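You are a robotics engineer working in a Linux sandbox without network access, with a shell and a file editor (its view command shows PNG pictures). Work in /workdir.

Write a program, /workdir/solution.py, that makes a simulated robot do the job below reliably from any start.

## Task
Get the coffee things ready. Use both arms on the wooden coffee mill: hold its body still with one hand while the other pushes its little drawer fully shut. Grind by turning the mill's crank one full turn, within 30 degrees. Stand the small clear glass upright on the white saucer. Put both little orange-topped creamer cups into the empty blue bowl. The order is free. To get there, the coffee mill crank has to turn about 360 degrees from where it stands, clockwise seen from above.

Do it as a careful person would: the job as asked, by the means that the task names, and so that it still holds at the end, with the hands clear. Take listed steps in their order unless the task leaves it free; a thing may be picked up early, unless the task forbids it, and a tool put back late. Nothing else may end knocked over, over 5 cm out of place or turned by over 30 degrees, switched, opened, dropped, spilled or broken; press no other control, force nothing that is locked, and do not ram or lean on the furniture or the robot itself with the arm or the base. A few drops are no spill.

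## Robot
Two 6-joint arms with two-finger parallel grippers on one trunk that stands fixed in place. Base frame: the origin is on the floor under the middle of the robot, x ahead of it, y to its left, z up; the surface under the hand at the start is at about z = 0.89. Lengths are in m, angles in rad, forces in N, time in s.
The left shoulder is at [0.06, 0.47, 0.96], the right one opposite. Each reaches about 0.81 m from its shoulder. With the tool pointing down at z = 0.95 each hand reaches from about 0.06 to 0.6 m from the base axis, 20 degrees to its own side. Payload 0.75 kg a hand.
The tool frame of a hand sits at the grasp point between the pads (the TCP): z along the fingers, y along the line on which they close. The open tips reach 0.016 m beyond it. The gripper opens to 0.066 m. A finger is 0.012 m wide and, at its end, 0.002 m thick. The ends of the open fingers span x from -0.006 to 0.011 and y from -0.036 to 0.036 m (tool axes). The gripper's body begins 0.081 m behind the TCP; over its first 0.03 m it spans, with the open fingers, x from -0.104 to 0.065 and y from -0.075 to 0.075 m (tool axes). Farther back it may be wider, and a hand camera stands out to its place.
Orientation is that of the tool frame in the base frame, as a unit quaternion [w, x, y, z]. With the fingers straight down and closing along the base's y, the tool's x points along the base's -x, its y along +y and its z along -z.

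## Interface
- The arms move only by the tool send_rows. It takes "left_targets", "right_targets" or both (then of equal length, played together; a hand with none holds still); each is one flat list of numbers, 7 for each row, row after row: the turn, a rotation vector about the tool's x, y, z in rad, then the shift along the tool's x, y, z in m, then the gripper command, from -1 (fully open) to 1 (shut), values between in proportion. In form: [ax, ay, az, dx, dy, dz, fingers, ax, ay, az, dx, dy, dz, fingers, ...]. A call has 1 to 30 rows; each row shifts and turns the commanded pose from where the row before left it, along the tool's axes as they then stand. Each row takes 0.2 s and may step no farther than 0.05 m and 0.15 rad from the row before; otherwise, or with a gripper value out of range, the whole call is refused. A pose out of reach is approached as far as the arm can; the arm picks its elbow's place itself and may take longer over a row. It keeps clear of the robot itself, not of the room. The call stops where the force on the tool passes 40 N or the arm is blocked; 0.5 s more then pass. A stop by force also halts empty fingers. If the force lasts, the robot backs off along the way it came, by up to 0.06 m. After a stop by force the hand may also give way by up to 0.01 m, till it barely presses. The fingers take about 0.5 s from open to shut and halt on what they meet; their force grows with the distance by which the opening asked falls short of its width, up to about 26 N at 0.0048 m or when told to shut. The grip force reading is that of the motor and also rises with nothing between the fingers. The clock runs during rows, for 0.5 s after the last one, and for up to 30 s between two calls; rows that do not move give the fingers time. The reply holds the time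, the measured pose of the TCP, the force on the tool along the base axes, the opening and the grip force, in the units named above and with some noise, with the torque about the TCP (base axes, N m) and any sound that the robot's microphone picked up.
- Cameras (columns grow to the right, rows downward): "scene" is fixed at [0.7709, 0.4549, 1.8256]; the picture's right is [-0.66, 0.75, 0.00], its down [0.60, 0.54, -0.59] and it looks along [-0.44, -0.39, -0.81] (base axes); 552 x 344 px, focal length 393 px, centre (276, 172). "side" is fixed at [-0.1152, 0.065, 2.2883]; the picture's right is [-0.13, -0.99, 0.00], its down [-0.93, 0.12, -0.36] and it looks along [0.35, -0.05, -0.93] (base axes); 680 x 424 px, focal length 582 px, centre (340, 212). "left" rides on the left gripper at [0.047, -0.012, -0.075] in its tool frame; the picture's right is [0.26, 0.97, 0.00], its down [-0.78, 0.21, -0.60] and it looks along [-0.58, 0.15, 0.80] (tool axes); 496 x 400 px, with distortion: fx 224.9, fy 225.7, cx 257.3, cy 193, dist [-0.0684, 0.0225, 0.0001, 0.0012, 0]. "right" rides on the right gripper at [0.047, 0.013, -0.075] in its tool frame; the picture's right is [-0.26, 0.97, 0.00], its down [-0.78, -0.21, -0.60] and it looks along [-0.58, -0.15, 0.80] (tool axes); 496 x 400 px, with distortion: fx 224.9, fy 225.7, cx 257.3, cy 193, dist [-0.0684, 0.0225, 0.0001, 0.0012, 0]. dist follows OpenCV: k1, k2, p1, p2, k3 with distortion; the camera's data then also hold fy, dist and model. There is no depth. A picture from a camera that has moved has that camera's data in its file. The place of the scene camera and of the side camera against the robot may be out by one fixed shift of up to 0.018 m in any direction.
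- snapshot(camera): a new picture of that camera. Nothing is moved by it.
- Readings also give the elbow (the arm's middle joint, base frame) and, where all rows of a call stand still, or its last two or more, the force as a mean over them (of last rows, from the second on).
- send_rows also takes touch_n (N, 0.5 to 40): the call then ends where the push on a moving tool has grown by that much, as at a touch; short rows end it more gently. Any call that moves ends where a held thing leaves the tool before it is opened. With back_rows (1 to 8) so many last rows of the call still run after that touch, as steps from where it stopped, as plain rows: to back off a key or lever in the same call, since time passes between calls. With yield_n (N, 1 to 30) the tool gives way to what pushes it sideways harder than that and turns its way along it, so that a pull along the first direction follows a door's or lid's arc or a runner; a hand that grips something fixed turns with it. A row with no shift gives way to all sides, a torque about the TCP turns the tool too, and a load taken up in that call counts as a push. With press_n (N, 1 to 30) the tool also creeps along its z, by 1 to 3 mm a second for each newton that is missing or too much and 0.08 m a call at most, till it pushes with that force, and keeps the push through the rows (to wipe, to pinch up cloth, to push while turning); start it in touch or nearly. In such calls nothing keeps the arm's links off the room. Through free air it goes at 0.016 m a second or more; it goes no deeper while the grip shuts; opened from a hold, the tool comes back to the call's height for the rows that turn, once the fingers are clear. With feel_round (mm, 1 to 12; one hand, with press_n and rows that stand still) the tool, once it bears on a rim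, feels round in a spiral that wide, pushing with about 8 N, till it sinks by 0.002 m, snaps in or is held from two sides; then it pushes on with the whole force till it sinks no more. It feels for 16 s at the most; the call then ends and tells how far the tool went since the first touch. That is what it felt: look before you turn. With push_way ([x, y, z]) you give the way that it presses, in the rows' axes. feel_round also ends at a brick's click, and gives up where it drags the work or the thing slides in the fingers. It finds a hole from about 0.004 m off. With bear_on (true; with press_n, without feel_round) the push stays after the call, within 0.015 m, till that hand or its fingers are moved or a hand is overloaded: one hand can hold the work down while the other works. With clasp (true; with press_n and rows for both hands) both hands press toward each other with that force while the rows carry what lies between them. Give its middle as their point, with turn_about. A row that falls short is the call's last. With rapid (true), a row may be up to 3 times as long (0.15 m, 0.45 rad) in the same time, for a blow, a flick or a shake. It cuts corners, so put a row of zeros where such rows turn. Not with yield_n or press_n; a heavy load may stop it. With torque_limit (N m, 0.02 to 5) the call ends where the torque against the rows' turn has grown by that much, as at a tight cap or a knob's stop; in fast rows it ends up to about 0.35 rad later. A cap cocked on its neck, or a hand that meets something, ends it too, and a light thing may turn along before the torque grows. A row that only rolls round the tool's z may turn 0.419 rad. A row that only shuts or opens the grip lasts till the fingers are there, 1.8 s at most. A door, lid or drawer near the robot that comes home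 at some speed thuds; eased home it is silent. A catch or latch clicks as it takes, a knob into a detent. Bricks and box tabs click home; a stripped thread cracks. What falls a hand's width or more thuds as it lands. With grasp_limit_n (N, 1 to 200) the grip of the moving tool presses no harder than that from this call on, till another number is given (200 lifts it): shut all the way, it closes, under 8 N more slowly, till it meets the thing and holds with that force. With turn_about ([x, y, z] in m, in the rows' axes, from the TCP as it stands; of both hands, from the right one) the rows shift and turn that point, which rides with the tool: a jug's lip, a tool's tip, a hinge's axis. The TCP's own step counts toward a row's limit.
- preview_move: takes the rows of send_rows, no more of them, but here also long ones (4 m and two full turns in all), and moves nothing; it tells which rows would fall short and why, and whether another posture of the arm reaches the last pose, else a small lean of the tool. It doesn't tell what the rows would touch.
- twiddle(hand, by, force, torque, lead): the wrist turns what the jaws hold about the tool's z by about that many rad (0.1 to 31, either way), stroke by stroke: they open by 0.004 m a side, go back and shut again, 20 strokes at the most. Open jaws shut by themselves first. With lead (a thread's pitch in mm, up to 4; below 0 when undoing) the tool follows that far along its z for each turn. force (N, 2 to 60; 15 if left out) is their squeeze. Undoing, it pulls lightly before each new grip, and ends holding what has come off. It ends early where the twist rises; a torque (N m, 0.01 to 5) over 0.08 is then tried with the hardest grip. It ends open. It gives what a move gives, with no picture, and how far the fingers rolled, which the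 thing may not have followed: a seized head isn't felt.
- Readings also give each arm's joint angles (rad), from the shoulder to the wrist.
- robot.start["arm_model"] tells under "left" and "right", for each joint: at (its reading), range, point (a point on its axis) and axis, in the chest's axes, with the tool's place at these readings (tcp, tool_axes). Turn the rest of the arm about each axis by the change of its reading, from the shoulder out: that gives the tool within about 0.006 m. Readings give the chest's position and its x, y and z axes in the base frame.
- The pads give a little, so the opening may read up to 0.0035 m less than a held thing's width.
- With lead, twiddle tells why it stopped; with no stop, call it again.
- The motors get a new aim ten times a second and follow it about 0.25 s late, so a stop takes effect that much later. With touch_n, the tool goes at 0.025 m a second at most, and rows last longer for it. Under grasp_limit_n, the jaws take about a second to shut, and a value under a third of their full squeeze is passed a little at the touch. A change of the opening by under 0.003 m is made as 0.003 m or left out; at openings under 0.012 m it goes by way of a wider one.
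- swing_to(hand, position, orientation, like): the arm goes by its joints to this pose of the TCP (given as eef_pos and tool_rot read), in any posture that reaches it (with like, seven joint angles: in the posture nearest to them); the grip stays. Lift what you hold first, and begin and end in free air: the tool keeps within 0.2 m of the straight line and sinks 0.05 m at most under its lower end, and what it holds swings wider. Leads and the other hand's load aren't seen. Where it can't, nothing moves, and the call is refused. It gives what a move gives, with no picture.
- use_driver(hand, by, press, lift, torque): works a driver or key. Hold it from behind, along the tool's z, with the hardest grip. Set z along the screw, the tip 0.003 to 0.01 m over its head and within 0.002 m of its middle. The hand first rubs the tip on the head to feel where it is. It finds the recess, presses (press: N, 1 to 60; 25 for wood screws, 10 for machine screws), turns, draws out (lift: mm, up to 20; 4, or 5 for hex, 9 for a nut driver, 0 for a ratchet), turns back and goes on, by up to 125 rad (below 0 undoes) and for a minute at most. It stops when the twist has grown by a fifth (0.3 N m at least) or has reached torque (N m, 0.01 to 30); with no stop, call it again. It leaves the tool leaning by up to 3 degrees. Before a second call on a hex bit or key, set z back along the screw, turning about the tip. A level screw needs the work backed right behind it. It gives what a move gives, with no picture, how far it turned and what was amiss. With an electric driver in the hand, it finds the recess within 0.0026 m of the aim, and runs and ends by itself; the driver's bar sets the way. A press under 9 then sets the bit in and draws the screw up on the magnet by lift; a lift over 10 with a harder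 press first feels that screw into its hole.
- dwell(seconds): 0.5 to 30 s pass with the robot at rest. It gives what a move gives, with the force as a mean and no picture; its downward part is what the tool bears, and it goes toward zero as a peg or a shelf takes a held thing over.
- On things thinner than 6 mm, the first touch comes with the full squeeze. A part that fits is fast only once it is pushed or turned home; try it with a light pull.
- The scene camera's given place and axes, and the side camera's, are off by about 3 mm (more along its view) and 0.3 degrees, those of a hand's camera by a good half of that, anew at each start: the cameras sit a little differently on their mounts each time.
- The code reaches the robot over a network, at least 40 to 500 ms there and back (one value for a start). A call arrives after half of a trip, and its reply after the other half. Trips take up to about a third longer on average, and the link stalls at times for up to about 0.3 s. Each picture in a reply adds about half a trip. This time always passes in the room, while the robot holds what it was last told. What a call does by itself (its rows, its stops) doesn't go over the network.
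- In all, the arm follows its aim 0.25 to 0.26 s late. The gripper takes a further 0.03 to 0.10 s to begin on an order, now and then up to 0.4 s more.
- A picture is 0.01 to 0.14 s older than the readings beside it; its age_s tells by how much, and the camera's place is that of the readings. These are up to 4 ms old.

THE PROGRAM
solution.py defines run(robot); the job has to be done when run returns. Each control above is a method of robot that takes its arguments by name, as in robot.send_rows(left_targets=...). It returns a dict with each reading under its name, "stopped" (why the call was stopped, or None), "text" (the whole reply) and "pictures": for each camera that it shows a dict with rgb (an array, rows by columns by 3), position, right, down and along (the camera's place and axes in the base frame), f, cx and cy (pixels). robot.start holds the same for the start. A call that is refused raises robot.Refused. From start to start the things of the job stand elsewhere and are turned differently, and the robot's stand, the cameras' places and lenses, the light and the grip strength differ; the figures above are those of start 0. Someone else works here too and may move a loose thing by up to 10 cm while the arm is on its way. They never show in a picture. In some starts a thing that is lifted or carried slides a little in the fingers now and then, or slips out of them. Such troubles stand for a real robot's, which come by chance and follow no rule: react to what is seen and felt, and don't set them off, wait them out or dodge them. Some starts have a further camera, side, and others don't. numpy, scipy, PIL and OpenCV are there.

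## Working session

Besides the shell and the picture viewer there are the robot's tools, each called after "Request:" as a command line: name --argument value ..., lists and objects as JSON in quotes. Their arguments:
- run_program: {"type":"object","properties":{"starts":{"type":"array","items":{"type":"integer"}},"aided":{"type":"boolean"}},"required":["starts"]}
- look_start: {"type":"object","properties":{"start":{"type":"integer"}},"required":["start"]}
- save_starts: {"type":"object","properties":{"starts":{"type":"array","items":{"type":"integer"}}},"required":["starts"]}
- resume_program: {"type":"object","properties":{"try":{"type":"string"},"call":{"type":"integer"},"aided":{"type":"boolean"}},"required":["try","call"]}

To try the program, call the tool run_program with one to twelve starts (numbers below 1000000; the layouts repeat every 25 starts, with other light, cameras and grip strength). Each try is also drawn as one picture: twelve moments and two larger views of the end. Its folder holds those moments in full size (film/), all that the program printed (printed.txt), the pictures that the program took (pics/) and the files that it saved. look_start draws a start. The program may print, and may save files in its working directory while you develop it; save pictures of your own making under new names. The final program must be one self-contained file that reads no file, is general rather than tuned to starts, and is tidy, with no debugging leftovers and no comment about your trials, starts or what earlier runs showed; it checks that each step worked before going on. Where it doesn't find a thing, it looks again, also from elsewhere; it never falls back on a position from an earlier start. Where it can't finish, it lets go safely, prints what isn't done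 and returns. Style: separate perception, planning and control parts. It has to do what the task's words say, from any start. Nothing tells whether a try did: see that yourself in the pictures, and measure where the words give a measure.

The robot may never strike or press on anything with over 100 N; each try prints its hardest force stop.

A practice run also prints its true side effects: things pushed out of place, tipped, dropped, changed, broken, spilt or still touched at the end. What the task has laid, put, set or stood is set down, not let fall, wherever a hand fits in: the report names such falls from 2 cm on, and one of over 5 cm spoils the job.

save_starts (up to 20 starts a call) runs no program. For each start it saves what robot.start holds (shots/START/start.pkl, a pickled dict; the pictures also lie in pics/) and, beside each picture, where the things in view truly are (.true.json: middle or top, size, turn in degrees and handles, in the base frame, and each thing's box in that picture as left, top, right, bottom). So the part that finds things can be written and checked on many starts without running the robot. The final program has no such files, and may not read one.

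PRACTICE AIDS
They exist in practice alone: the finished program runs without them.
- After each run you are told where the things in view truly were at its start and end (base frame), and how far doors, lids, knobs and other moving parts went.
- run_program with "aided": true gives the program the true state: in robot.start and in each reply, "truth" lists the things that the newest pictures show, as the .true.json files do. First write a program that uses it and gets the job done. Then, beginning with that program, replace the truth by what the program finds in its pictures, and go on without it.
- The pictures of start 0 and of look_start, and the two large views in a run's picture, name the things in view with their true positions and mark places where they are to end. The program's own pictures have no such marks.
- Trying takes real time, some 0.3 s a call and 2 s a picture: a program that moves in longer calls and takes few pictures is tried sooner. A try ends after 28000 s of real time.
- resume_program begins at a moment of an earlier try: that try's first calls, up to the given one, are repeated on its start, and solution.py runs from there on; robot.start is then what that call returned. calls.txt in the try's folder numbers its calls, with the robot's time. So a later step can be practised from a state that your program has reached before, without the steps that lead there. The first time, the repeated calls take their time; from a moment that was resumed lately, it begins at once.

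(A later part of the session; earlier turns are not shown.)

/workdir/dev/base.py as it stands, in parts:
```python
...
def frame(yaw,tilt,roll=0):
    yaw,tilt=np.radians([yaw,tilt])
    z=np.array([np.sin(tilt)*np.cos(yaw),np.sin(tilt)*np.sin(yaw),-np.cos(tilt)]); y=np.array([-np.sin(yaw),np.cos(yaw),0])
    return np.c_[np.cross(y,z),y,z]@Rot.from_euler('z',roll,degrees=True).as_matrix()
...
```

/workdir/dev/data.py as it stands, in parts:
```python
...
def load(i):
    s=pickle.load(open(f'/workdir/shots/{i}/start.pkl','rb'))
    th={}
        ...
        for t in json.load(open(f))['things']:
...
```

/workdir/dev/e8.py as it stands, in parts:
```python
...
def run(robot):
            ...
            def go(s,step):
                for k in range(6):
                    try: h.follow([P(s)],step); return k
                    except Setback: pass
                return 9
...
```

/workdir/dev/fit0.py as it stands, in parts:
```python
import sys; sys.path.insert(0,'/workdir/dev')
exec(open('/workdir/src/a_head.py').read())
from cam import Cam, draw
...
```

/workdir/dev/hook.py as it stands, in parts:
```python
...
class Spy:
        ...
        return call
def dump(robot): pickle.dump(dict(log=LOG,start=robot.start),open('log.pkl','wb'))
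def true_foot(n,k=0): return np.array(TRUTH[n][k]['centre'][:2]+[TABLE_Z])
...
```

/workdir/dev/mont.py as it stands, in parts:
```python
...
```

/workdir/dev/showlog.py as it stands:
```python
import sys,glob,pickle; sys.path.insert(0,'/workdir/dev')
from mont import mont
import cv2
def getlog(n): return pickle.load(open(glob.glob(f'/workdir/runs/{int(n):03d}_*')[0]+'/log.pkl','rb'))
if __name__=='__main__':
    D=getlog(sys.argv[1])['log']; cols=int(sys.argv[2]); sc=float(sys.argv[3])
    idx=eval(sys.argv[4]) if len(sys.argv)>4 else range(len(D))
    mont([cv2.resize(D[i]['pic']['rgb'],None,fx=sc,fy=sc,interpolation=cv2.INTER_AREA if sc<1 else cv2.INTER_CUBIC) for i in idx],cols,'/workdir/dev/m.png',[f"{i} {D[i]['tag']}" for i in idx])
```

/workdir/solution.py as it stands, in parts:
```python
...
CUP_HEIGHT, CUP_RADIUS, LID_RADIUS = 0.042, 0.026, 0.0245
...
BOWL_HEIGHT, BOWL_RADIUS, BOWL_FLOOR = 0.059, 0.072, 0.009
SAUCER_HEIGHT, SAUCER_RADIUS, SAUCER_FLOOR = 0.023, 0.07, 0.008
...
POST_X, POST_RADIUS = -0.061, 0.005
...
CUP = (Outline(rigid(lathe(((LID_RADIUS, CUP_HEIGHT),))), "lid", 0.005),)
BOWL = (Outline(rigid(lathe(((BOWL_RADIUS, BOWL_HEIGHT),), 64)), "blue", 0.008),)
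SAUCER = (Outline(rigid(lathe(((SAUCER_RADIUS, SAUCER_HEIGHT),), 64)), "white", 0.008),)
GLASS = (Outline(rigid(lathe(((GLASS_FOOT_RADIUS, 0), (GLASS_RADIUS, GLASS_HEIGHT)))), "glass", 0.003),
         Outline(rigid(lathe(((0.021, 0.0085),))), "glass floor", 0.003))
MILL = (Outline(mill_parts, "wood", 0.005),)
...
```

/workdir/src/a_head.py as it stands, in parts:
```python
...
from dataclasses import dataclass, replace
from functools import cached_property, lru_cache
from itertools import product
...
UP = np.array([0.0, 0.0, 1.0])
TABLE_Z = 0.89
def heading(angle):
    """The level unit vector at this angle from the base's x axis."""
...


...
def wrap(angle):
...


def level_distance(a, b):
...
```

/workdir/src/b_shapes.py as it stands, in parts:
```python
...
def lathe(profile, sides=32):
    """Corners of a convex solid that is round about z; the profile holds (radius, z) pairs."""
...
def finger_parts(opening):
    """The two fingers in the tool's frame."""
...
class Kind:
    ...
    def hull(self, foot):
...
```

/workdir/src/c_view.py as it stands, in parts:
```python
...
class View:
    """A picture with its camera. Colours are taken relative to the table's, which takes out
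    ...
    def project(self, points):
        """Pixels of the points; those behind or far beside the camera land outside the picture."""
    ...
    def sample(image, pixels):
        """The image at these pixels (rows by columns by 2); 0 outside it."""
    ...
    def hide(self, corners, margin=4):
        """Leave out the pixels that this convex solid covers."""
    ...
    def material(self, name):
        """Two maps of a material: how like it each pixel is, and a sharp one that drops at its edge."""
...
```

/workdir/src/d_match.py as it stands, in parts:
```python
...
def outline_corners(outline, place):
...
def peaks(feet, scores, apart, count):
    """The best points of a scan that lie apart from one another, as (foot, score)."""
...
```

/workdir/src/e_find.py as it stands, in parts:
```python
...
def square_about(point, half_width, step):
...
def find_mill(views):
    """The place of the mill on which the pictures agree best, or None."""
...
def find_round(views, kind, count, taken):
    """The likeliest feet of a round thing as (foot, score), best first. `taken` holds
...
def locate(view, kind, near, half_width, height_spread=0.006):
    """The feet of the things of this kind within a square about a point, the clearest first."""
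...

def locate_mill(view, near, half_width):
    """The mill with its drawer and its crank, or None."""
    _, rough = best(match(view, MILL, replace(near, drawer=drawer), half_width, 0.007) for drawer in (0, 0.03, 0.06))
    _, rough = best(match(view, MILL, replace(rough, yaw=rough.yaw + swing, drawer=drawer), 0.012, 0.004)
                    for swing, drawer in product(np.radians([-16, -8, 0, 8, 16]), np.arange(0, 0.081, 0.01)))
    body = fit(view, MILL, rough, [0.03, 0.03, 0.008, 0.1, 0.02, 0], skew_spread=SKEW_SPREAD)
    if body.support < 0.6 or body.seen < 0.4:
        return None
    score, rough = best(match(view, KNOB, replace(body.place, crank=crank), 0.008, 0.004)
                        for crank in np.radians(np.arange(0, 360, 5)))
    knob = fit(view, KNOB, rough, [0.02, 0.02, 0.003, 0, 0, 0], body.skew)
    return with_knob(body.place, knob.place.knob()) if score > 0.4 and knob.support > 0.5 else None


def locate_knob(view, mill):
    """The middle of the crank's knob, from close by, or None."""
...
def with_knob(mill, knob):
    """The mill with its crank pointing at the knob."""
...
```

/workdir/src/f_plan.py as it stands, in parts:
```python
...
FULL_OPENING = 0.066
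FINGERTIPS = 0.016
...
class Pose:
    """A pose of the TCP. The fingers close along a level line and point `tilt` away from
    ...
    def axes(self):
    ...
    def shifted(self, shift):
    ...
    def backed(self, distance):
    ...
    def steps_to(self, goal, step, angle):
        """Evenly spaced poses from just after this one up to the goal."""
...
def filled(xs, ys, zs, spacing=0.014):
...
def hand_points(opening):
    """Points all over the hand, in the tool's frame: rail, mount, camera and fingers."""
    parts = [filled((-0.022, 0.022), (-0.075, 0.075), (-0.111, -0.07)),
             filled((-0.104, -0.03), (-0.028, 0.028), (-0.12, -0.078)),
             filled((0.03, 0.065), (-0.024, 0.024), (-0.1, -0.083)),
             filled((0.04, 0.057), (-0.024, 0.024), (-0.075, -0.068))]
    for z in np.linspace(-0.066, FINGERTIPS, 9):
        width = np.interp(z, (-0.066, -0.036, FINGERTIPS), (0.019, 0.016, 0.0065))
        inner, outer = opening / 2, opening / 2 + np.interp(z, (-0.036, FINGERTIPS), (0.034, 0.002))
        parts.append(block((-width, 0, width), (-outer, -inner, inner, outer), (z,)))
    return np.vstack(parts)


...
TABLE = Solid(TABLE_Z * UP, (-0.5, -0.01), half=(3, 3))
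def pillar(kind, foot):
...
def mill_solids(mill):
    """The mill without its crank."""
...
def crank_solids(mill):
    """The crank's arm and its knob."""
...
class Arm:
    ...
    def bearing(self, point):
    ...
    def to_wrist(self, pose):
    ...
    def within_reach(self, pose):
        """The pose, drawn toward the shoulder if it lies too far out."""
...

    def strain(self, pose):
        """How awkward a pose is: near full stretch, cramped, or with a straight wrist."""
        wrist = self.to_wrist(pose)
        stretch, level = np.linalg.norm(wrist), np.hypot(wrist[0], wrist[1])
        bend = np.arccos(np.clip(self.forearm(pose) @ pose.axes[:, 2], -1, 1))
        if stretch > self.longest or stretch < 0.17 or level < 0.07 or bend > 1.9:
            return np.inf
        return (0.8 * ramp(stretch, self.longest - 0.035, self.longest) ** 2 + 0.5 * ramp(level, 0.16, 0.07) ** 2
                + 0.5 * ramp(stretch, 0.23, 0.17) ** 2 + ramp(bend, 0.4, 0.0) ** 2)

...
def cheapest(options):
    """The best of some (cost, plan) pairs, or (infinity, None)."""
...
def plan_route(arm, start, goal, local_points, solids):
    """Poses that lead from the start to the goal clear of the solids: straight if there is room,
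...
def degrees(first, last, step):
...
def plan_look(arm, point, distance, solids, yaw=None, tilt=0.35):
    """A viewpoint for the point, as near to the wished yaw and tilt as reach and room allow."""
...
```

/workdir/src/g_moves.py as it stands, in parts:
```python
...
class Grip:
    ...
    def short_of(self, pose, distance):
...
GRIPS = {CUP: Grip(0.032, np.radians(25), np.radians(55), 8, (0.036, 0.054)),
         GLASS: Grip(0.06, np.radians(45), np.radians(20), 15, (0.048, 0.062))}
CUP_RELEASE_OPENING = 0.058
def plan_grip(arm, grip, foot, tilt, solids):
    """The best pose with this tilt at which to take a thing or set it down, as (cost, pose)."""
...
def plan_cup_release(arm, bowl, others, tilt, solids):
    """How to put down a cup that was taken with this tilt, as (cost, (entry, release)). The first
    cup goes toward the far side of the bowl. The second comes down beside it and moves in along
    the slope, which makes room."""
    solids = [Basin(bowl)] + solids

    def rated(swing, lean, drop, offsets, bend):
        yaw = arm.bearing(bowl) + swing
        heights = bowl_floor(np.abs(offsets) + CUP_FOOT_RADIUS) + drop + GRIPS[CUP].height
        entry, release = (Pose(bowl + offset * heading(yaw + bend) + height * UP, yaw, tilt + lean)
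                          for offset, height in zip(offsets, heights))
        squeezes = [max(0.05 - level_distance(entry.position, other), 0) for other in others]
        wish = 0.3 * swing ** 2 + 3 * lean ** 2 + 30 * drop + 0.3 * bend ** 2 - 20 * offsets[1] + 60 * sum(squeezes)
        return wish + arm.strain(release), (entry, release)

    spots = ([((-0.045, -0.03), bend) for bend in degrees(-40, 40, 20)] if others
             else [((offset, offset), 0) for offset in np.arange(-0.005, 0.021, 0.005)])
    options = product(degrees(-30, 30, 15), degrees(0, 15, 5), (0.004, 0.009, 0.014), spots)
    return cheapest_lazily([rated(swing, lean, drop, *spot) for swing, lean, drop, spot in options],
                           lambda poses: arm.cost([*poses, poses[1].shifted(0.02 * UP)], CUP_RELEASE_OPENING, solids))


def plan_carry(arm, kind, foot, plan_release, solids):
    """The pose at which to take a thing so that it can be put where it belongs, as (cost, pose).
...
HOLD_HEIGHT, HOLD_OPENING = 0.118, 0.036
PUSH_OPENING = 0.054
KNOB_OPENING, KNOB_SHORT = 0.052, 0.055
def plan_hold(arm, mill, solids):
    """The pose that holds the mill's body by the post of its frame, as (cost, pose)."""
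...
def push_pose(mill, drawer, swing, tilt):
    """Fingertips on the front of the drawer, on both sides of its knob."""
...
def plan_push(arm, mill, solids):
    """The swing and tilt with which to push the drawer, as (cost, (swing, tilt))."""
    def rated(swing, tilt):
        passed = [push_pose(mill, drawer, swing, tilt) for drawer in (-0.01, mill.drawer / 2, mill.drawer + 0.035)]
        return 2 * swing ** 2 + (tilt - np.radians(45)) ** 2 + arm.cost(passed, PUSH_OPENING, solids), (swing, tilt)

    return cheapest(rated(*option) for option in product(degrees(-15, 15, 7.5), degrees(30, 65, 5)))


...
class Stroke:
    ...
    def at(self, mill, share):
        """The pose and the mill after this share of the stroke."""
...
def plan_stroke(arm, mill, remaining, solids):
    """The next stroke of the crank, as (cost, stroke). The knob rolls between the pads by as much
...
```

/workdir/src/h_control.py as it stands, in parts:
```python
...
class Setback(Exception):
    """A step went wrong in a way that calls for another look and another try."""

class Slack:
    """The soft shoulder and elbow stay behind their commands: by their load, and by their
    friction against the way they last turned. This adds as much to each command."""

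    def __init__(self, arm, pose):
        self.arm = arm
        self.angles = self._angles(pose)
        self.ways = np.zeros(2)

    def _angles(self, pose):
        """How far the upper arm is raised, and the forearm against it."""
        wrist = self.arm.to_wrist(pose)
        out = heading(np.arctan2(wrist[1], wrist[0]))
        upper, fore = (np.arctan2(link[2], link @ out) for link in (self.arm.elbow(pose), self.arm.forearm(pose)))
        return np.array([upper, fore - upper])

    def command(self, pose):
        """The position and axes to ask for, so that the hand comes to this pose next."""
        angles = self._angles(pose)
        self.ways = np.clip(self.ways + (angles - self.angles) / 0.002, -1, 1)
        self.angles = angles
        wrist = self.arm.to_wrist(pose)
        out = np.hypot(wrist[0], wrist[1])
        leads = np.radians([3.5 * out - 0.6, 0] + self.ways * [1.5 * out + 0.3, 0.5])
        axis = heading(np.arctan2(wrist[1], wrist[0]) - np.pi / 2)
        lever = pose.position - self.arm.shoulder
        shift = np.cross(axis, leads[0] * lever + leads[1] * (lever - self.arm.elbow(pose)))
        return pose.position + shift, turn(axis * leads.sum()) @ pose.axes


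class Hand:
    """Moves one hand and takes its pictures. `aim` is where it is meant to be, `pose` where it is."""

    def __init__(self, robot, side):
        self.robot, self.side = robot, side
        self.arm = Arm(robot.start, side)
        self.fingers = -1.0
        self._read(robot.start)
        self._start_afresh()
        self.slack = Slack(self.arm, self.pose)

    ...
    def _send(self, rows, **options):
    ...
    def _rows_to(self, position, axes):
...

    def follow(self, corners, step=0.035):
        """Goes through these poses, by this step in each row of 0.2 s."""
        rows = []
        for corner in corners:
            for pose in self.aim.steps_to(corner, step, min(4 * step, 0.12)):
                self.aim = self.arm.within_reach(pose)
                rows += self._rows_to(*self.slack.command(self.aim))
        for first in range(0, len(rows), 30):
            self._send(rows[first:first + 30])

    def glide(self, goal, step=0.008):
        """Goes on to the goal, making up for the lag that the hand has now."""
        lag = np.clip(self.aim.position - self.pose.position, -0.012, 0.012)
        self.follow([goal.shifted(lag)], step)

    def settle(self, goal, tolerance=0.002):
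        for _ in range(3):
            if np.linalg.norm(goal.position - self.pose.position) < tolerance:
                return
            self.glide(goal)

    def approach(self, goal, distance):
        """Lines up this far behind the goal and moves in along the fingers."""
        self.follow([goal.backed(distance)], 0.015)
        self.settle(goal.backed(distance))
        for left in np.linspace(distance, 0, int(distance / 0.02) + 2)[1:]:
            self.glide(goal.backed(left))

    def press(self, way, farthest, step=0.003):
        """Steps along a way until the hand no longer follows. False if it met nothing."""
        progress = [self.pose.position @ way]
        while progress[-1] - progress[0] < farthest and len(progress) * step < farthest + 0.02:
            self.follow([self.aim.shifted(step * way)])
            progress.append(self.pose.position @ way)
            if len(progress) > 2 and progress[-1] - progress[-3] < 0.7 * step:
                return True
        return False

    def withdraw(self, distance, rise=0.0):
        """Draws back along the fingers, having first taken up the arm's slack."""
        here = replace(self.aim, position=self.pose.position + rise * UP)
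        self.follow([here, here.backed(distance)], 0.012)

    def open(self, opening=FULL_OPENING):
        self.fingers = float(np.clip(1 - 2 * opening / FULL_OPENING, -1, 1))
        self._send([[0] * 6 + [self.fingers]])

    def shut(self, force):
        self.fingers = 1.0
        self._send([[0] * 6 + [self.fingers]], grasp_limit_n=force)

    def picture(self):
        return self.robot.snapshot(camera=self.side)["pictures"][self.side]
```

```bash
cd /workdir && python - <<'P'
s=open('src/f_plan.py').read()
s=s.replace("filled((-0.022, 0.022), (-0.075, 0.075), (-0.111, -0.07)),","filled((-0.022, 0.022), (-0.075, 0.075), (-0.111, -0.08)),")
s=s.replace("for z in np.linspace(-0.066, FINGERTIPS, 9):","for z in np.linspace(-0.075, FINGERTIPS, 10):")
s=s.replace('''    def strain(self, pose):''','''    def stretch(self, pose):
        return np.linalg.norm(self.to_wrist(pose))

    def strain(self, pose):''')
open('src/f_plan.py','w').write(s)

s=open('src/g_moves.py').read()
s=s.replace('''        entry, release = (Pose(bowl + offset * heading(yaw + bend) + height * UP, yaw, tilt + lean)
                          for offset, height in zip(offsets, heights))''','''        middle = bowl - GRIPS[CUP].height * np.sin(lean) * heading(yaw)
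        entry, release = (Pose(middle + offset * heading(yaw + bend) + height * UP, yaw, tilt + lean)
                          for offset, height in zip(offsets, heights))''')
s=s.replace("np.arange(-0.005, 0.021, 0.005)","np.arange(0, 0.021, 0.005)")
s=s.replace("(0.004, 0.009, 0.014), spots)","(0.004, 0.01, 0.016), spots)")
open('src/g_moves.py','w').write(s)

s=open('src/h_control.py').read()
a=s.index('    def follow('); b=s.index('    def glide(')
s=s[:a]+'''    def follow(self, corners, step=0.035):
        """Goes through these poses, by this step in each row of 0.2 s. Near full stretch the
        joints' friction alone can read as a force stop; there the hand sets out again."""
        for repeats_left in range(5, -1, -1):
            path = [self.aim]
            for corner in corners:
                path += path[-1].steps_to(corner, step, min(4 * step, 0.12))
            path = [self.arm.within_reach(pose) for pose in path[1:]]
            try:
                return self._play(path)
            except Setback:
                if self.dropped() or not repeats_left or self.arm.stretch(self.pose) < self.arm.longest - 0.05:
                    raise
            corners = path[np.argmin([np.linalg.norm(pose.position - self.pose.position) for pose in path]):]

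    def _play(self, path):
        rows = [row for pose in path for row in self._rows_to(*self.slack.command(pose))]
        self.aim = path[-1]
        for first in range(0, len(rows), 30):
            self._send(rows[first:first + 30])

'''+s[b:]
a=s.index('    def open(')
s=s[:a]+'''    def open(self, opening=FULL_OPENING):
        self.fingers, self.load = float(np.clip(1 - 2 * opening / FULL_OPENING, -1, 1)), None
        self._send([[0] * 6 + [self.fingers]])

    def shut(self, force):
        self.fingers = 1.0
        self._send([[0] * 6 + [self.fingers]], grasp_limit_n=force)

    def dropped(self):
        """Whether the fingers have closed further than the thing they carried allows."""
        return self.load is not None and self.opening < GRIPS[self.load].openings[0]

    def load_points(self):
        """The corners of the carried thing in the tool's frame."""
        if self.load is None:
            return np.empty((0, 3))
        return self.load.hull(-GRIPS[self.load].height * UP) @ self.aim.axes

    def points(self):
        return np.vstack([hand_points(round(self.opening, 2)), self.load_points()])

    def view(self):
        """A new picture, without the fingers and what they carry."""
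        picture = self.robot.snapshot(camera=self.side)["pictures"][self.side]
        hidden = finger_parts(self.opening) + [self.load_points()] * (self.load is not None)
        view = View(picture, self.pose.position, [part @ self.axes.T + self.pose.position for part in hidden], self.table)
        self.table = view.table
        return view
'''
s=s.replace('''        self.fingers = -1.0
''','''        self.fingers = -1.0
        self.load = None
        self.table = None
''')
s=s.replace('''`aim` is where it is meant to be, `pose` where it is."""''','''`aim` is where it is meant to be, `pose` where it is,
    `load` the kind of thing that it carries."""''')
open('src/h_control.py','w').write(s)
P
cat > src/i_bench.py <<'P'
# ======================================================================================
# The job: what is known of the table, and looking for more
# ======================================================================================

class Scene:
    """Where the things were last seen."""

    def __init__(self):
        self.mill = None
        self.feet = {kind: [] for kind in (BOWL, SAUCER, CUP, GLASS)}

    def note(self, kind, foot):
        self.forget(kind, foot, 0.04)
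        self.feet[kind] = [foot] + self.feet[kind][:kind.count - 1]

    def forget(self, kind, point, radius):
        self.feet[kind] = [foot for foot in self.feet[kind] if level_distance(foot, point) > radius]

    def within(self, kind, holder):
        """Those of a kind that are in or on the holder."""
        return [foot for foot in self.feet[kind] for middle in self.feet[holder]
                if level_distance(foot, middle) < holder.radius - 0.01]

    def taken(self, kind):
        """The spots where no further thing of this kind can stand, as (point, radius)."""
        return [(self.mill.foot, 0.06 + kind.radius)] + [
            (foot, 0.8 * (other.radius + kind.radius)) for other, feet in self.feet.items() for foot in feet]

    def solids(self, mill=True, without=()):
        """The obstacles, but for the things that stand at these points."""
        solids = [TABLE] + [pillar(kind, foot) for kind, feet in self.feet.items() for foot in feet
                            if all(level_distance(foot, point) > 0.8 * kind.radius for point in without)]
        if mill and self.mill:
            solids += mill_solids(self.mill) + crank_solids(self.mill)
        return solids


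class Bench:
    """The two hands and the scene that they work in."""

    def __init__(self, robot):
        self.robot = robot
        self.hands = [Hand(robot, side) for side in ("left", "right")]
        self.scene = Scene()

    def other(self, hand):
        return self.hands[hand is self.hands[0]]

    def nearer(self, point):
        return min(self.hands, key=lambda hand: level_distance(point, hand.arm.shoulder))

    def choose(self, plan):
        """The hand for which `plan(hand)` gives the cheapest (cost, plan), with that plan."""
        cost, choice = cheapest((cost, (hand, made)) for hand in self.hands for cost, made in [plan(hand)])
        if choice is None:
            raise Setback("neither hand has the reach and the room")
        return choice

    def travel(self, hand, goal, step=0.035):
        hand.follow(plan_route(hand.arm, hand.aim, goal, hand.points(), self.scene.solids()), step)

    def park(self, hand):
        home = Pose(hand.arm.shoulder + [0.22, 0, 0.21], 0.0, 0.0)
        if np.linalg.norm(hand.pose.position - home.position) > 0.05:
            self.travel(hand, home)

    def look_at(self, hand, point, distance, **wishes):
        self.park(self.other(hand))
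        pose = plan_look(hand.arm, point, distance, self.scene.solids(), **wishes)
        if pose is None:
            raise Setback(f"the {hand.side} hand has no view of {point.round(2)}")
        self.travel(hand, pose)
        return hand.view()

    def surveys(self):
        """Ever more pictures of the whole table: first from the fixed cameras, then also from the
        hands, high up."""
        for hand in self.hands:
            self.park(hand)
        views = [View(self.robot.snapshot(camera=name)["pictures"][name])
                 for name in ("scene", "side") if name in self.robot.start["pictures"]]
        yield views
        for ahead, inward, tilt in ((0.24, 0.17, -0.1), (0.33, 0.3, 0.1)):
            for hand in self.hands:
                across = -np.sign(hand.arm.shoulder[1])
                self.travel(hand, Pose(hand.arm.shoulder + [ahead, across * inward, 0.25], 0.2 * across, tilt))
                views = views + [hand.view()]
                self.park(hand)
            yield views

    def sketch(self, views, kinds):
        """Notes the likeliest places of these kinds, as far as they aren't known."""
        for kind in kinds:
            missing = kind.count - len(self.scene.feet[kind])
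            self.scene.feet[kind] += self.guesses(views, kind, missing)

    def guesses(self, views, kind, count):
        for view in views:
            for part in outline_corners(MILL[0], self.scene.mill):
                view.hide(part, 1)
        return [foot for foot, score in find_round(views, kind, count, self.scene.taken(kind)) if score > 0.2]

    def survey(self):
        """Finds the mill, and the rough places of the rest."""
        for views in self.surveys():
            self.scene.mill = find_mill(views)
            if self.scene.mill:
                return self.sketch(views, self.scene.feet)
        raise Setback("the coffee mill is not to be seen")

    def check(self, kind, point, hand=None):
        """Looks closely for things of a kind about this point of the table, and notes them.
        True if there is one."""
        hand = hand or self.nearer(point)
        point = np.append(point[:2], TABLE_Z)
        view = self.look_at(hand, point + kind.height / 2 * UP, 0.23)
        self.scene.forget(kind, point, 0.04)
        found = [foot for foot in locate(view, kind, point, 0.13)
                 if all(level_distance(foot, other) > radius for other, radius in self.scene.taken_by_others(kind))]
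        for foot in found:
            self.scene.note(kind, foot)
        return bool(found)

    def find(self, kind, done=()):
        """Makes sure of the place of a thing: looks where it was last seen, then wherever the
        pictures of the whole table suggest. Those in `done` don't count."""
        def fresh():
            return [foot for foot in self.scene.feet[kind] if all(level_distance(foot, d) > 0.01 for d in done)]

        for point in fresh():
            if self.check(kind, point):
                return fresh()[0]
        tried = []
        for views in self.surveys():
            for point in self.guesses(views, kind, 3):
                if all(level_distance(point, other) > 0.05 for other in tried) and self.in_reach(point):
                    tried.append(point)
                    if self.check(kind, point):
                        return fresh()[0]
        raise Setback(f"the {kind.name} is not to be seen")

    def in_reach(self, point):
        arm = self.nearer(point).arm
        return level_distance(point, arm.shoulder) < arm.longest + arm.hand

    def check_mill(self, hand):
        """Looks at the mill from above, and notes how it stands."""
        for distance, swing in ((0.28, 0), (0.32, 0.5), (0.32, -0.5)):
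            mill = self.scene.mill
            view = self.look_at(hand, mill.foot + 0.12 * UP, distance, yaw=hand.arm.bearing(mill.foot) + swing)
            found = locate_mill(view, mill, 0.12)
            if found:
                self.scene.mill = found
                return found
        raise Setback("the coffee mill is not where it was")
P
python - <<'P'
s=open('/workdir/src/i_bench.py').read()
s=s.replace('''        """The spots where no further thing of this kind can stand, as (point, radius)."""
        return [(self.mill.foot, 0.06 + kind.radius)] + [
            (foot, 0.8 * (other.radius + kind.radius)) for other, feet in self.feet.items() for foot in feet]
''','''        """The spots of the table where no further thing of this kind can stand, as (point, radius)."""
        return [(self.mill.foot, 0.06 + kind.radius)] + [
            (foot, 0.8 * (other.radius + kind.radius)) for other, feet in self.feet.items() for foot in feet]
''')
s=s.replace('''        found = [foot for foot in locate(view, kind, point, 0.13)
                 if all(level_distance(foot, other) > radius for other, radius in self.scene.taken_by_others(kind))]
''','''        found = [foot for foot in locate(view, kind, point, 0.13) if not self.scene.in_holder(kind, foot)]
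''')
s=s.replace('''    def within(self, kind, holder):
        """Those of a kind that are in or on the holder."""
        return [foot for foot in self.feet[kind] for middle in self.feet[holder]
                if level_distance(foot, middle) < holder.radius - 0.01]
''','''    def in_holder(self, kind, foot):
        """Whether a cup at this place is in the bowl, or a glass on the saucer."""
        holder = HOLDERS.get(kind)
        return any(level_distance(foot, middle) < holder.radius for middle in self.feet.get(holder, ()))
''')
s=s.replace('''class Scene:''','''HOLDERS = {CUP: BOWL, GLASS: SAUCER}


class Scene:''')
s=s.replace('''    def find(self, kind, done=()):
        """Makes sure of the place of a thing: looks where it was last seen, then wherever the
        pictures of the whole table suggest. Those in `done` don't count."""
        def fresh():
            return [foot for foot in self.scene.feet[kind] if all(level_distance(foot, d) > 0.01 for d in done)]

        for point in fresh():
            if self.check(kind, point):
                return fresh()[0]
''','''    def find(self, kind):
        """The foot of a thing that stands on the table. Looks where it was last seen, then
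        wherever the pictures of the whole table suggest."""
        for point in list(self.scene.feet[kind]):
            if self.check(kind, point):
                return self.scene.feet[kind][0]
''').replace("return fresh()[0]","return self.scene.feet[kind][0]")
open('/workdir/src/i_bench.py','w').write(s)
P
cat > src/j_steps.py <<'P'
# ======================================================================================
# The job: the cups and the glass
# ======================================================================================

def pick_up(bench, kind, plan_release):
    """Finds a thing, takes it and lifts it a little. Gives the hand and the tilt of its grip."""
    scene, grip = bench.scene, GRIPS[kind]
    foot = bench.find(kind)
    solids = scene.solids(without=[foot])
    hand, grasp = bench.choose(lambda hand: plan_carry(hand.arm, kind, foot, partial(plan_release, hand.arm), solids))
    bench.park(bench.other(hand))
    hand.open()
    bench.travel(hand, grip.short_of(grasp, 0.08))
    for distance in (0.045, 0):
        seen = locate(hand.view(), kind, foot, 0.025)
        if not seen:
            raise Setback(f"the {kind.name} is no longer in front of the hand")
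        foot = seen[0]
        grasp = replace(grasp, position=foot + grip.height * UP)
        hand.approach(partial(grip.short_of, grasp), distance)
    hand.shut(grip.force)
    if not grip.openings[0] < hand.opening < grip.openings[1]:
        raise Setback(f"the fingers missed the {kind.name}")
    hand.load = kind
    scene.forget(kind, foot, 0.04)
    hand.follow([hand.aim.shifted(0.03 * UP)], 0.01)
    return hand, grasp.tilt


def carry_to(bench, hand, holder, hover):
    """Brings the load to a pose short of the holder, and gives the holder's foot as seen from there."""
    for _ in range(3):
        known = bench.scene.feet[holder][0]
        bench.travel(hand, hover(known), 0.02)
        seen = locate(hand.view(), holder, known, 0.13)
        if not seen:
            break
        bench.scene.note(holder, seen[0])
        if level_distance(seen[0], known) < 0.025:
            return seen[0]
    raise Setback(f"the {holder.name} is not where it was")


def cups_in_bowl(bench):
    """Looks into the bowl, and gives the middles of the cups in it."""
    bowl = bench.find(BOWL)
    return locate_in_bowl(bench.last_view, bowl)


def put_cups_in_bowl(bench):
    for _ in range(CUP.count):
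        inside = cups_in_bowl(bench)
        if len(inside) == CUP.count:
            return
        move_cup(bench, inside)
    if len(cups_in_bowl(bench)) < CUP.count:
        raise Setback("a creamer cup is not in the bowl")


def move_cup(bench, inside):
    scene = bench.scene
    offsets = [middle - scene.feet[BOWL][0] for middle in inside]

    def plan_release(arm, tilt):
        bowl = scene.feet[BOWL][0]
        return plan_cup_release(arm, bowl, [bowl + offset for offset in offsets], tilt, scene.solids(without=[bowl]))

    def poses():
        return required(plan_release(hand.arm, tilt), "put the cup into the bowl")

    def over(pose, bowl):
        return pose.shifted((bowl[2] + BOWL_HEIGHT + 0.016 + GRIPS[CUP].height - pose.position[2]) * UP)

    def hover(bowl):
        entry = poses()[0]
        return over(entry, bowl).shifted(-0.06 * heading(entry.yaw))

    hand, tilt = pick_up(bench, CUP, plan_release)
    bowl = carry_to(bench, hand, BOWL, hover)
    entry, release = poses()
    hand.follow([over(entry, bowl), entry.shifted(0.02 * UP)], 0.012)
    hand.glide(entry)
    hand.glide(release)
    hand.open(CUP_RELEASE_OPENING)
    hand.rise(0.045)
    hand.withdraw(0.04)


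def stand_glass_on_saucer(bench):
    scene, grip = bench.scene, GRIPS[GLASS]

    def plan_release(arm, tilt):
        saucer = scene.feet[SAUCER][0]
        return plan_grip(arm, grip, saucer + SAUCER_FLOOR * UP, tilt, scene.solids(without=[saucer]))

    def pose():
        return required(plan_release(hand.arm, tilt), "stand the glass on the saucer")

    def hover(saucer):
        goal = pose()
        return goal.shifted(0.035 * UP - 0.1 * heading(goal.yaw))

    saucer = bench.find(SAUCER)
    if glass_on_saucer(bench.last_view, saucer):
        return
    hand, tilt = pick_up(bench, GLASS, plan_release)
    carry_to(bench, hand, SAUCER, hover)
    release = pose()
    hand.follow([release.shifted(0.035 * UP), release.shifted(0.02 * UP)], 0.012)
    hand.glide(release.shifted(0.01 * UP))
    if not hand.press(-UP, 0.025):
        raise Setback("the glass met no saucer")
    hand.open()
    hand.follow([grip.short_of(hand.pose, 0.07)], 0.01)
    saucer = bench.find(SAUCER)
    if not glass_on_saucer(bench.last_view, saucer):
        raise Setback("the glass is not on the saucer")


# ======================================================================================
# The job: the mill
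# ======================================================================================

DRAWER_SHUT = 0.003
FULL_TURN = np.radians(354)


def shut_drawer(bench):
    scene = bench.scene
    pusher = bench.nearer(scene.mill.point(0.3, 0, 0))
    holder = bench.other(pusher)
    mill = bench.check_mill(pusher)
    if mill.drawer < DRAWER_SHUT:
        return
    way = required(plan_push(pusher.arm, mill, scene.solids(mill=False) + crank_solids(mill)), "push the drawer")
    hold_mill(bench, holder)
    # Each hand keeps to the place that its own camera gave, unless the mill was moved in between.
    if level_distance(scene.mill.foot, mill.foot) > 0.02:
        mill = scene.mill
    pusher.open(PUSH_OPENING)
    bench.travel(pusher, push_pose(mill, mill.drawer + 0.04, *way))
    pusher.approach(lambda short: push_pose(mill, short, *way), 0.008, mill.drawer + 0.04)
    pusher.press(-heading(mill.yaw), 0.018)
    pusher.follow([push_pose(mill, 0.05, *way)], 0.012)
    scene.mill = replace(mill, drawer=0.0)
    holder.open(HOLD_OPENING)
    holder.rise(0.008)
    holder.withdraw(0.07)
    if bench.check_mill(pusher).drawer > DRAWER_SHUT:
        raise Setback("the drawer is still open")


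def hold_mill(bench, hand):
    """Grips the post of the mill's frame, with the fingertips down on the body."""
    mill = bench.check_mill(hand)
    hold = required(plan_hold(hand.arm, mill, bench.scene.solids()), "hold the mill")
    hand.open(HOLD_OPENING)
    bench.travel(hand, hold.backed(0.07))
    hand.approach(hold.backed, 0, 0.07)
    hand.press(-UP, 0.025)
    hand.shut(20)
    if not POST_RADIUS < hand.opening < 4 * POST_RADIUS:
        raise Setback("the fingers missed the post of the mill")


class Grinding:
    """Turns the crank stroke by stroke, and keeps count of how far it has gone."""

    def __init__(self, bench):
        self.bench = bench
        self.first = None  # the crank's first angle against the mill's body
        self.turned = 0.0

    def count(self, mill):
        angle = mill.crank - mill.yaw
        self.first = angle if self.first is None else self.first
        self.turned += wrap(self.first - angle - self.turned)
        self.bench.scene.mill = mill

    def __call__(self, bench):
        scene = bench.scene
        hand = bench.nearer(scene.mill.foot)
        self.count(bench.check_mill(hand))
        for _ in range(14):
            if FULL_TURN - self.turned < np.radians(10):
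                return
            last = hand
            hand, stroke = bench.choose(partial(self.plan, last))
            if hand is not last:
                self.count(bench.check_mill(hand))
                stroke = required(self.plan(hand, hand), "turn the crank")
            self.stroke(hand, stroke)
            if FULL_TURN - self.turned < np.radians(10):
                self.count(bench.check_mill(hand))
        raise Setback("the crank doesn't come round")

    def plan(self, last, hand):
        scene = self.bench.scene
        cost, stroke = plan_stroke(hand.arm, scene.mill, FULL_TURN - self.turned, scene.solids(mill=False))
        return cost + 0.4 * (hand is not last), stroke

    def stroke(self, hand, stroke):
        bench = self.bench
        hand.open(KNOB_OPENING)
        bench.travel(hand, stroke.at(bench.scene.mill, 0)[0].backed(KNOB_SHORT))
        knob = locate_knob(hand.view(), bench.scene.mill)
        if knob is None:
            raise Setback("the crank's knob is not in front of the hand")
        self.count(with_knob(bench.scene.mill, knob))
        mill = bench.scene.mill
        mill = replace(mill, foot=mill.foot + knob - mill.knob())
        stroke = replace(stroke, sweep=min(stroke.sweep, FULL_TURN - self.turned))
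        hand.approach(stroke.at(mill, 0)[0].backed, 0, KNOB_SHORT)
        hand.shut(12)
        if not 0.016 < hand.opening < 0.032:
            raise Setback("the fingers missed the crank's knob")
        lag = hand.aim.position - hand.pose.position
        hand.follow([stroke.at(mill, share)[0].shifted(lag) for share in np.linspace(0, 1, 9)[1:]], 0.012)
        self.count(with_knob(replace(bench.scene.mill), hand.pose.position))
        hand.open(KNOB_OPENING)
        hand.withdraw(KNOB_SHORT, 0.004)


# ======================================================================================
# The job as a whole
# ======================================================================================

def recover(bench):
    """Frees the hands: sets down what they carry, lets go and draws back."""
    for hand in bench.hands:
        if hand.load and not hand.dropped():
            hand.press(-UP, 0.15)
        hand.open()
        hand.withdraw(0.05, 0.005)


def run(robot):
    bench = Bench(robot)
    steps = {"the creamer cups are not in the bowl": put_cups_in_bowl,
             "the mill's drawer is not shut": shut_drawer,
             "the crank has not gone round": Grinding(bench),
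             "the glass is not on the saucer": stand_glass_on_saucer}
    bench.survey()
    for complaint, step in steps.items():
        for _ in range(2):
            try:
                step(bench)
                break
            except Setback as setback:
                print("Setback:", setback)
                recover(bench)
        else:
            print("Not done:", complaint)
    for hand in bench.hands:
        bench.park(hand)
P
python - <<'P'
s=open('/workdir/src/a_head.py').read()
s=s.replace("cached_property, lru_cache","cached_property, lru_cache, partial")
open('/workdir/src/a_head.py','w').write(s)
s=open('/workdir/src/h_control.py').read()
a=s.index('    def approach('); b=s.index('    def press(')
s=s[:a]+'''    def approach(self, line, last, first):
        """Moves along a line, which gives the pose for each distance short of its end: lines up
        at the first distance and goes on to the last."""
        self.settle(line(first))
        for distance in np.linspace(first, last, int((first - last) / 0.02) + 2)[1:]:
            self.glide(line(distance))

'''+s[b:]
s=s.replace('''    def withdraw(''','''    def rise(self, height):
        self.follow([replace(self.aim, position=self.pose.position + height * UP)], 0.01)

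    def withdraw(''')
s=s.replace('''class Slack:''','''def required(rated_plan, purpose):
    if rated_plan[1] is None:
        raise Setback(f"there is no reach or no room to {purpose}")
    return rated_plan[1]


class Slack:''')
open('/workdir/src/h_control.py','w').write(s)
s=open('/workdir/src/j_steps.py').read()
s=s.replace("for distance in (0.045, 0):","for first, last in ((0.08, 0.045), (0.045, 0)):").replace("hand.approach(partial(grip.short_of, grasp), distance)","hand.approach(partial(grip.short_of, grasp), last, first)")
open('/workdir/src/j_steps.py','w').write(s)
s=open('/workdir/src/i_bench.py').read()
s=s.replace('''        self.travel(hand, pose)
        return hand.view()
''','''        self.travel(hand, pose)
        self.last_view = hand.view()
        return self.last_view
''').replace('''        self.scene = Scene()
''','''        self.scene = Scene()
        self.last_view = None
''')
open('/workdir/src/i_bench.py','w').write(s)
s=open('/workdir/src/e_find.py').read()
s=s.replace('''def locate_mill(''','''def locate_in_bowl(view, bowl):
    """The middles of the lids that show in the bowl."""
    feet = square_about(bowl + 0.012 * UP, 0.06, 0.003)
    feet = feet[np.linalg.norm(feet[:, :2] - bowl[:2], axis=1) < 0.06]
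    lids = view.sample(view.material("lid")[0], view.project(feet[:, None] + lathe(((0.008, CUP_HEIGHT), (0.016, CUP_HEIGHT)), 8)))
    return [foot for foot, score in peaks(feet, lids.mean(1), 0.038, CUP.count) if score > 0.5]


def glass_on_saucer(view, saucer):
    return bool(locate(view, GLASS, saucer + SAUCER_FLOOR * UP, 0.025))


def locate_mill(''')
open('/workdir/src/e_find.py','w').write(s)
P
cat > dev/trace.py <<'P'
def _err(name,foot):
    if name not in TRUTH: return '?'
    d=min((np.array(foot)-np.array(t['centre'][:2]+[TABLE_Z]) for t in TRUTH[name]),key=np.linalg.norm)
    return (d*1e3).round().astype(int).tolist()
_NAMES={'creamer cup':'creamer cup','blue bowl':'cereal bowl','saucer':'saucer','glass':'small glass'}
def _say(*a): print('%4.0f #%d'%(LAST['clock'],len(LOG)-1),*a)
def _wrap(name,after):
    f=globals()[name]
    def g(*a,**k):
        r=f(*a,**k); LOG[-1].setdefault('calls',[]).append((name,[x.name if isinstance(x,Kind) else vars(x) if isinstance(x,Place) else x for x in a[1:]])); after(r,*a,**k); return r
    globals()[name]=g
def _now(n): return TRUTH[n][0]['now'] if n in TRUTH else 0
_wrap('locate',lambda r,v,kind,*a,**k:_say(kind.name,[_err(_NAMES[kind.name],f) for f in r]))
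_wrap('locate_in_bowl',lambda r,v,b:_say('inbowl',len(r)))
_wrap('locate_mill',lambda r,*a:_say('mill',r and (_err('hand coffee mill',r.foot),'yaw %.0f dr %.1f/%.1f cr %.0f/%.0f'%(np.degrees(r.yaw),r.drawer*1e3,_now('coffee mill drawer')*1e3,(90-np.degrees(r.crank-r.yaw))%360,_now('coffee mill crank')))))
_wrap('locate_knob',lambda r,v,m:_say('knob',r is not None and (((r-m.knob())*1e3).round().astype(int).tolist(),'cr %.0f/%.0f'%((90-np.degrees(with_knob(m,r).crank-m.yaw))%360,_now('coffee mill crank')))))
_shut=Hand.shut
def _shut2(h,f): _shut(h,f); _say('shut',h.side,h.opening,'tilt %.0f'%np.degrees(h.pose.tilt),'z %.0f'%((h.pose.position[2]-TABLE_Z)*1e3))
Hand.shut=_shut2
_press=Hand.press
def _press2(h,way,far,*a):
    p=h.pose.position; r=_press(h,way,far,*a); _say('press',r,'%.0f'%((h.pose.position-p)@way*1e3),'lag %.0f'%((h.aim.position-h.pose.position)@way*1e3)); return r
Hand.press=_press2
_run=run
def run(robot):
    robot=Spy(robot)
    try: _run(robot)
    finally: dump(robot)
P
sed -i 's/pickle.dump(dict(log=LOG,start=robot.start)/pickle.dump(dict(log=LOG,start=robot.start)/' dev/hook.py
dev/build.sh hook.py trace.py && cd dev && python t15.py "(3,7,11)"
```

```text
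1606 solution.py
 3 cup 2.1 t45>60 y-45 off 2 z49 gap5 0.570| cup 1.7 t45>50 y-30 off -33 z69 gap10 0.565| glass 0.0 t38 y0 0.340| hold 2.0 t70 y75 0.569| push 0.0 0 t45 0.469 5.1s
 7 cup 2.4 t45>60 y-30 off 2 z49 gap5 0.581| cup 1.9 t45>55 y-30 off -36 z69 gap9 0.559| glass 0.1 t38 y-30 0.241| hold 0.7 t50 y120 0.517| push 0.0 0 t40 0.482 4.3s
11 cup 2.5 t45>60 y-15 off 2 z49 gap5 0.583| cup 1.9 t45>55 y-30 off -36 z69 gap9 0.561| glass 0.0 t38 y0 0.340| hold 1.6 t65 y90 0.567| push 0.0 0 t45 0.521 3.9s
```

Request:
run_program --starts '[0]' --aided true

```text
start 0: the program ran to its end; ended at 626 s after 355 calls; force stops 0; side effects: none; picture: runs/013_start0/film.png
truly, at the start (base frame, m): hand coffee mill middle [0.45, -0.005, 0.981], turned -150.0 degrees; coffee mill drawer middle [0.416, 0.054, 0.924], slid to 0.06 (shut 0.0, open 0.08); coffee mill crank middle [0.4, -0.034, 1.103], turned to -0.0 degrees (shut 0.0, open 360.0); small glass middle [0.381, -0.38, 0.935], turned 81.0 degrees; saucer middle [0.502, -0.236, 0.902], turned -28.0 degrees; creamer cup middle [0.408, 0.245, 0.911], turned 146.0 degrees; cereal bowl middle [0.596, 0.251, 0.92], turned -22.0 degrees; creamer cup middle [0.337, 0.357, 0.911], turned -107.0 degrees; basting brush middle [0.565, -0.586, 0.897], turned 90.0 degrees
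truly, at the end (base frame, m): hand coffee mill middle [0.448, -0.006, 0.981], turned -151.0 degrees; coffee mill drawer middle [0.444, 0.0, 0.924], slid to 0.0 (shut 0.0, open 0.08); coffee mill crank middle [0.401, -0.039, 1.103], turned to 354.3 degrees (shut 0.0, open 360.0); small glass middle [0.415, -0.284, 0.935], turned 109.0 degrees; saucer middle [0.502, -0.236, 0.902], turned -28.0 degrees; creamer cup middle [0.5, 0.29, 0.911], turned 157.0 degrees; cereal bowl middle [0.596, 0.251, 0.92], turned -22.0 degrees; creamer cup middle [0.604, 0.246, 0.917], turned -108.0 degrees; basting brush middle [0.565, -0.586, 0.897], turned 90.0 degrees
truly, parts that move: coffee mill drawer slides from 0 (shut) to 80 (open) mm: 60 at the start, 0 to 60 on the way, 0 at the end; coffee mill crank turns from 0 (shut) to 360 (open) degrees: -0 at the start, -0.1 to 354.3 on the way, 354.3 at the end; thermometer button slides from 0 (shut) to 4 (open) mm: -0 at the start, -0 to -0 on the way, -0 at the end; kitchen scale tare button slides from 0 (shut) to 2 (open) mm: -0 at the start, -0 to -0 on the way, -0 at the end
amer cup [[-3, -3, 0]]
  16 #4 creamer cup [[-2, -1, 1]]
  20 #5 creamer cup [[-1, 0, 1]]
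  28 #5 shut left 0.046 tilt 22 z 31
  34 #6 blue bowl [[1, 3, -2]]
  49 #7 blue bowl [[0, 1, -4]]
  49 #7 inbowl 1
  52 #8 creamer cup [[-1, -1, -1]]
  59 #9 creamer cup [[-1, 1, 1]]
  63 #10 creamer cup [[-1, 1, 1]]
  74 #10 shut left 0.046 tilt 22 z 32
  79 #11 blue bowl []
Setback: the blue bowl is not where it was
 110 #11 press True 72 lag 3
 119 #12 blue bowl [[0, 0, -4]]
 119 #12 inbowl 1
 128 #15 creamer cup [[1, -1, 0]]
 135 #16 creamer cup [[0, 1, 0]]
 138 #17 creamer cup [[0, 2, 1]]
 150 #17 shut left 0.046 tilt 22 z 32
 154 #18 blue bowl []
Setback: the blue bowl is not where it was
 184 #18 press True 69 lag 4
Not done: the creamer cups are not in the bowl
 196 #19 mill None
 201 #20 mill ([0, 0, -3], 'yaw 119 dr 59.3/60.0 cr 261/-0')
 210 #21 mill ([-4, 2, 4], 'yaw 120 dr 61.0/60.0 cr 4/-0')
 230 #21 press True 0 lag -18
 232 #21 shut right 0.0092 tilt 70 z 109
 255 #21 press True 11 lag 4
 271 #22 mill None
 276 #23 mill ([0, 0, -3], 'yaw 119 dr -0.4/0.0 cr 267/-0')
 285 #24 mill None
 289 #25 mill None
 294 #26 mill ([-5, 9, 5], 'yaw 121 dr -3.9/0.0 cr 358/-0')
 301 #27 knob ([5, -5, 0], 'cr 352/-0')
 317 #27 shut right 0.0219 tilt 49 z 216
 332 #28 knob ([14, 0, -1], 'cr 59/59')
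 345 #28 shut right 0.0184 tilt 59 z 217
 363 #29 mill ([0, -3, 0], 'yaw 119 dr 29.9/0.0 cr 90/89')
 368 #30 knob ([-3, 4, -4], 'cr 89/89')
 380 #30 shut left 0.0246 tilt 45 z 231
 395 #31 knob ([4, 6, -10], 'cr 138/137')
 407 #31 shut left 0.0223 tilt 55 z 223
 421 #32 knob ([4, 5, -8], 'cr 181/186')
 432 #32 shut left 0.0225 tilt 65 z 223
 450 #33 mill ([-4, 3, 5], 'yaw 120 dr 0.0/0.0 cr 229/239')
 455 #34 knob ([-2, -19, 1], 'cr 242/239')
 468 #34 shut right 0.0207 tilt 55 z 221
 483 #35 knob ([-12, 5, -3], 'cr 314/316')
 495 #35 shut right 0.0191 tilt 34 z 210
 508 #36 mill ([-4, 3, 5], 'yaw 120 dr 18.3/0.0 cr 356/354')
 513 #37 saucer [[-5, 1, 2]]
 513 #37 glass []
 516 #38 glass [[-5, 2, 7]]
 520 #39 glass [[-2, 9, 9]]
 528 #40 glass [[0, 7, 3]]
 539 #40 shut right 0.0511 tilt 38 z 46
 543 #41 saucer []
Setback: the saucer is not where it was
 560 #41 press True 25 lag -26
 567 #42 saucer [[-4, 2, 4]]
 567 #42 glass []
 575 #45 glass [[-4, 2, 6]]
 579 #46 glass [[-3, 2, 7]]
 587 #47 glass [[-3, 2, 7]]
 598 #47 shut right 0.0527 tilt 22 z 49
 600 #48 saucer []
Setback: the saucer is not where it was
 617 #48 press True 26 lag -27
Not done: the glass is not on the saucer
```

```bash
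cd /workdir/dev && python showlog.py 13 4 0.8 "[6,11,41,48,19,20,22,24,25,29,39,40]"
```

```text
(no output)
```

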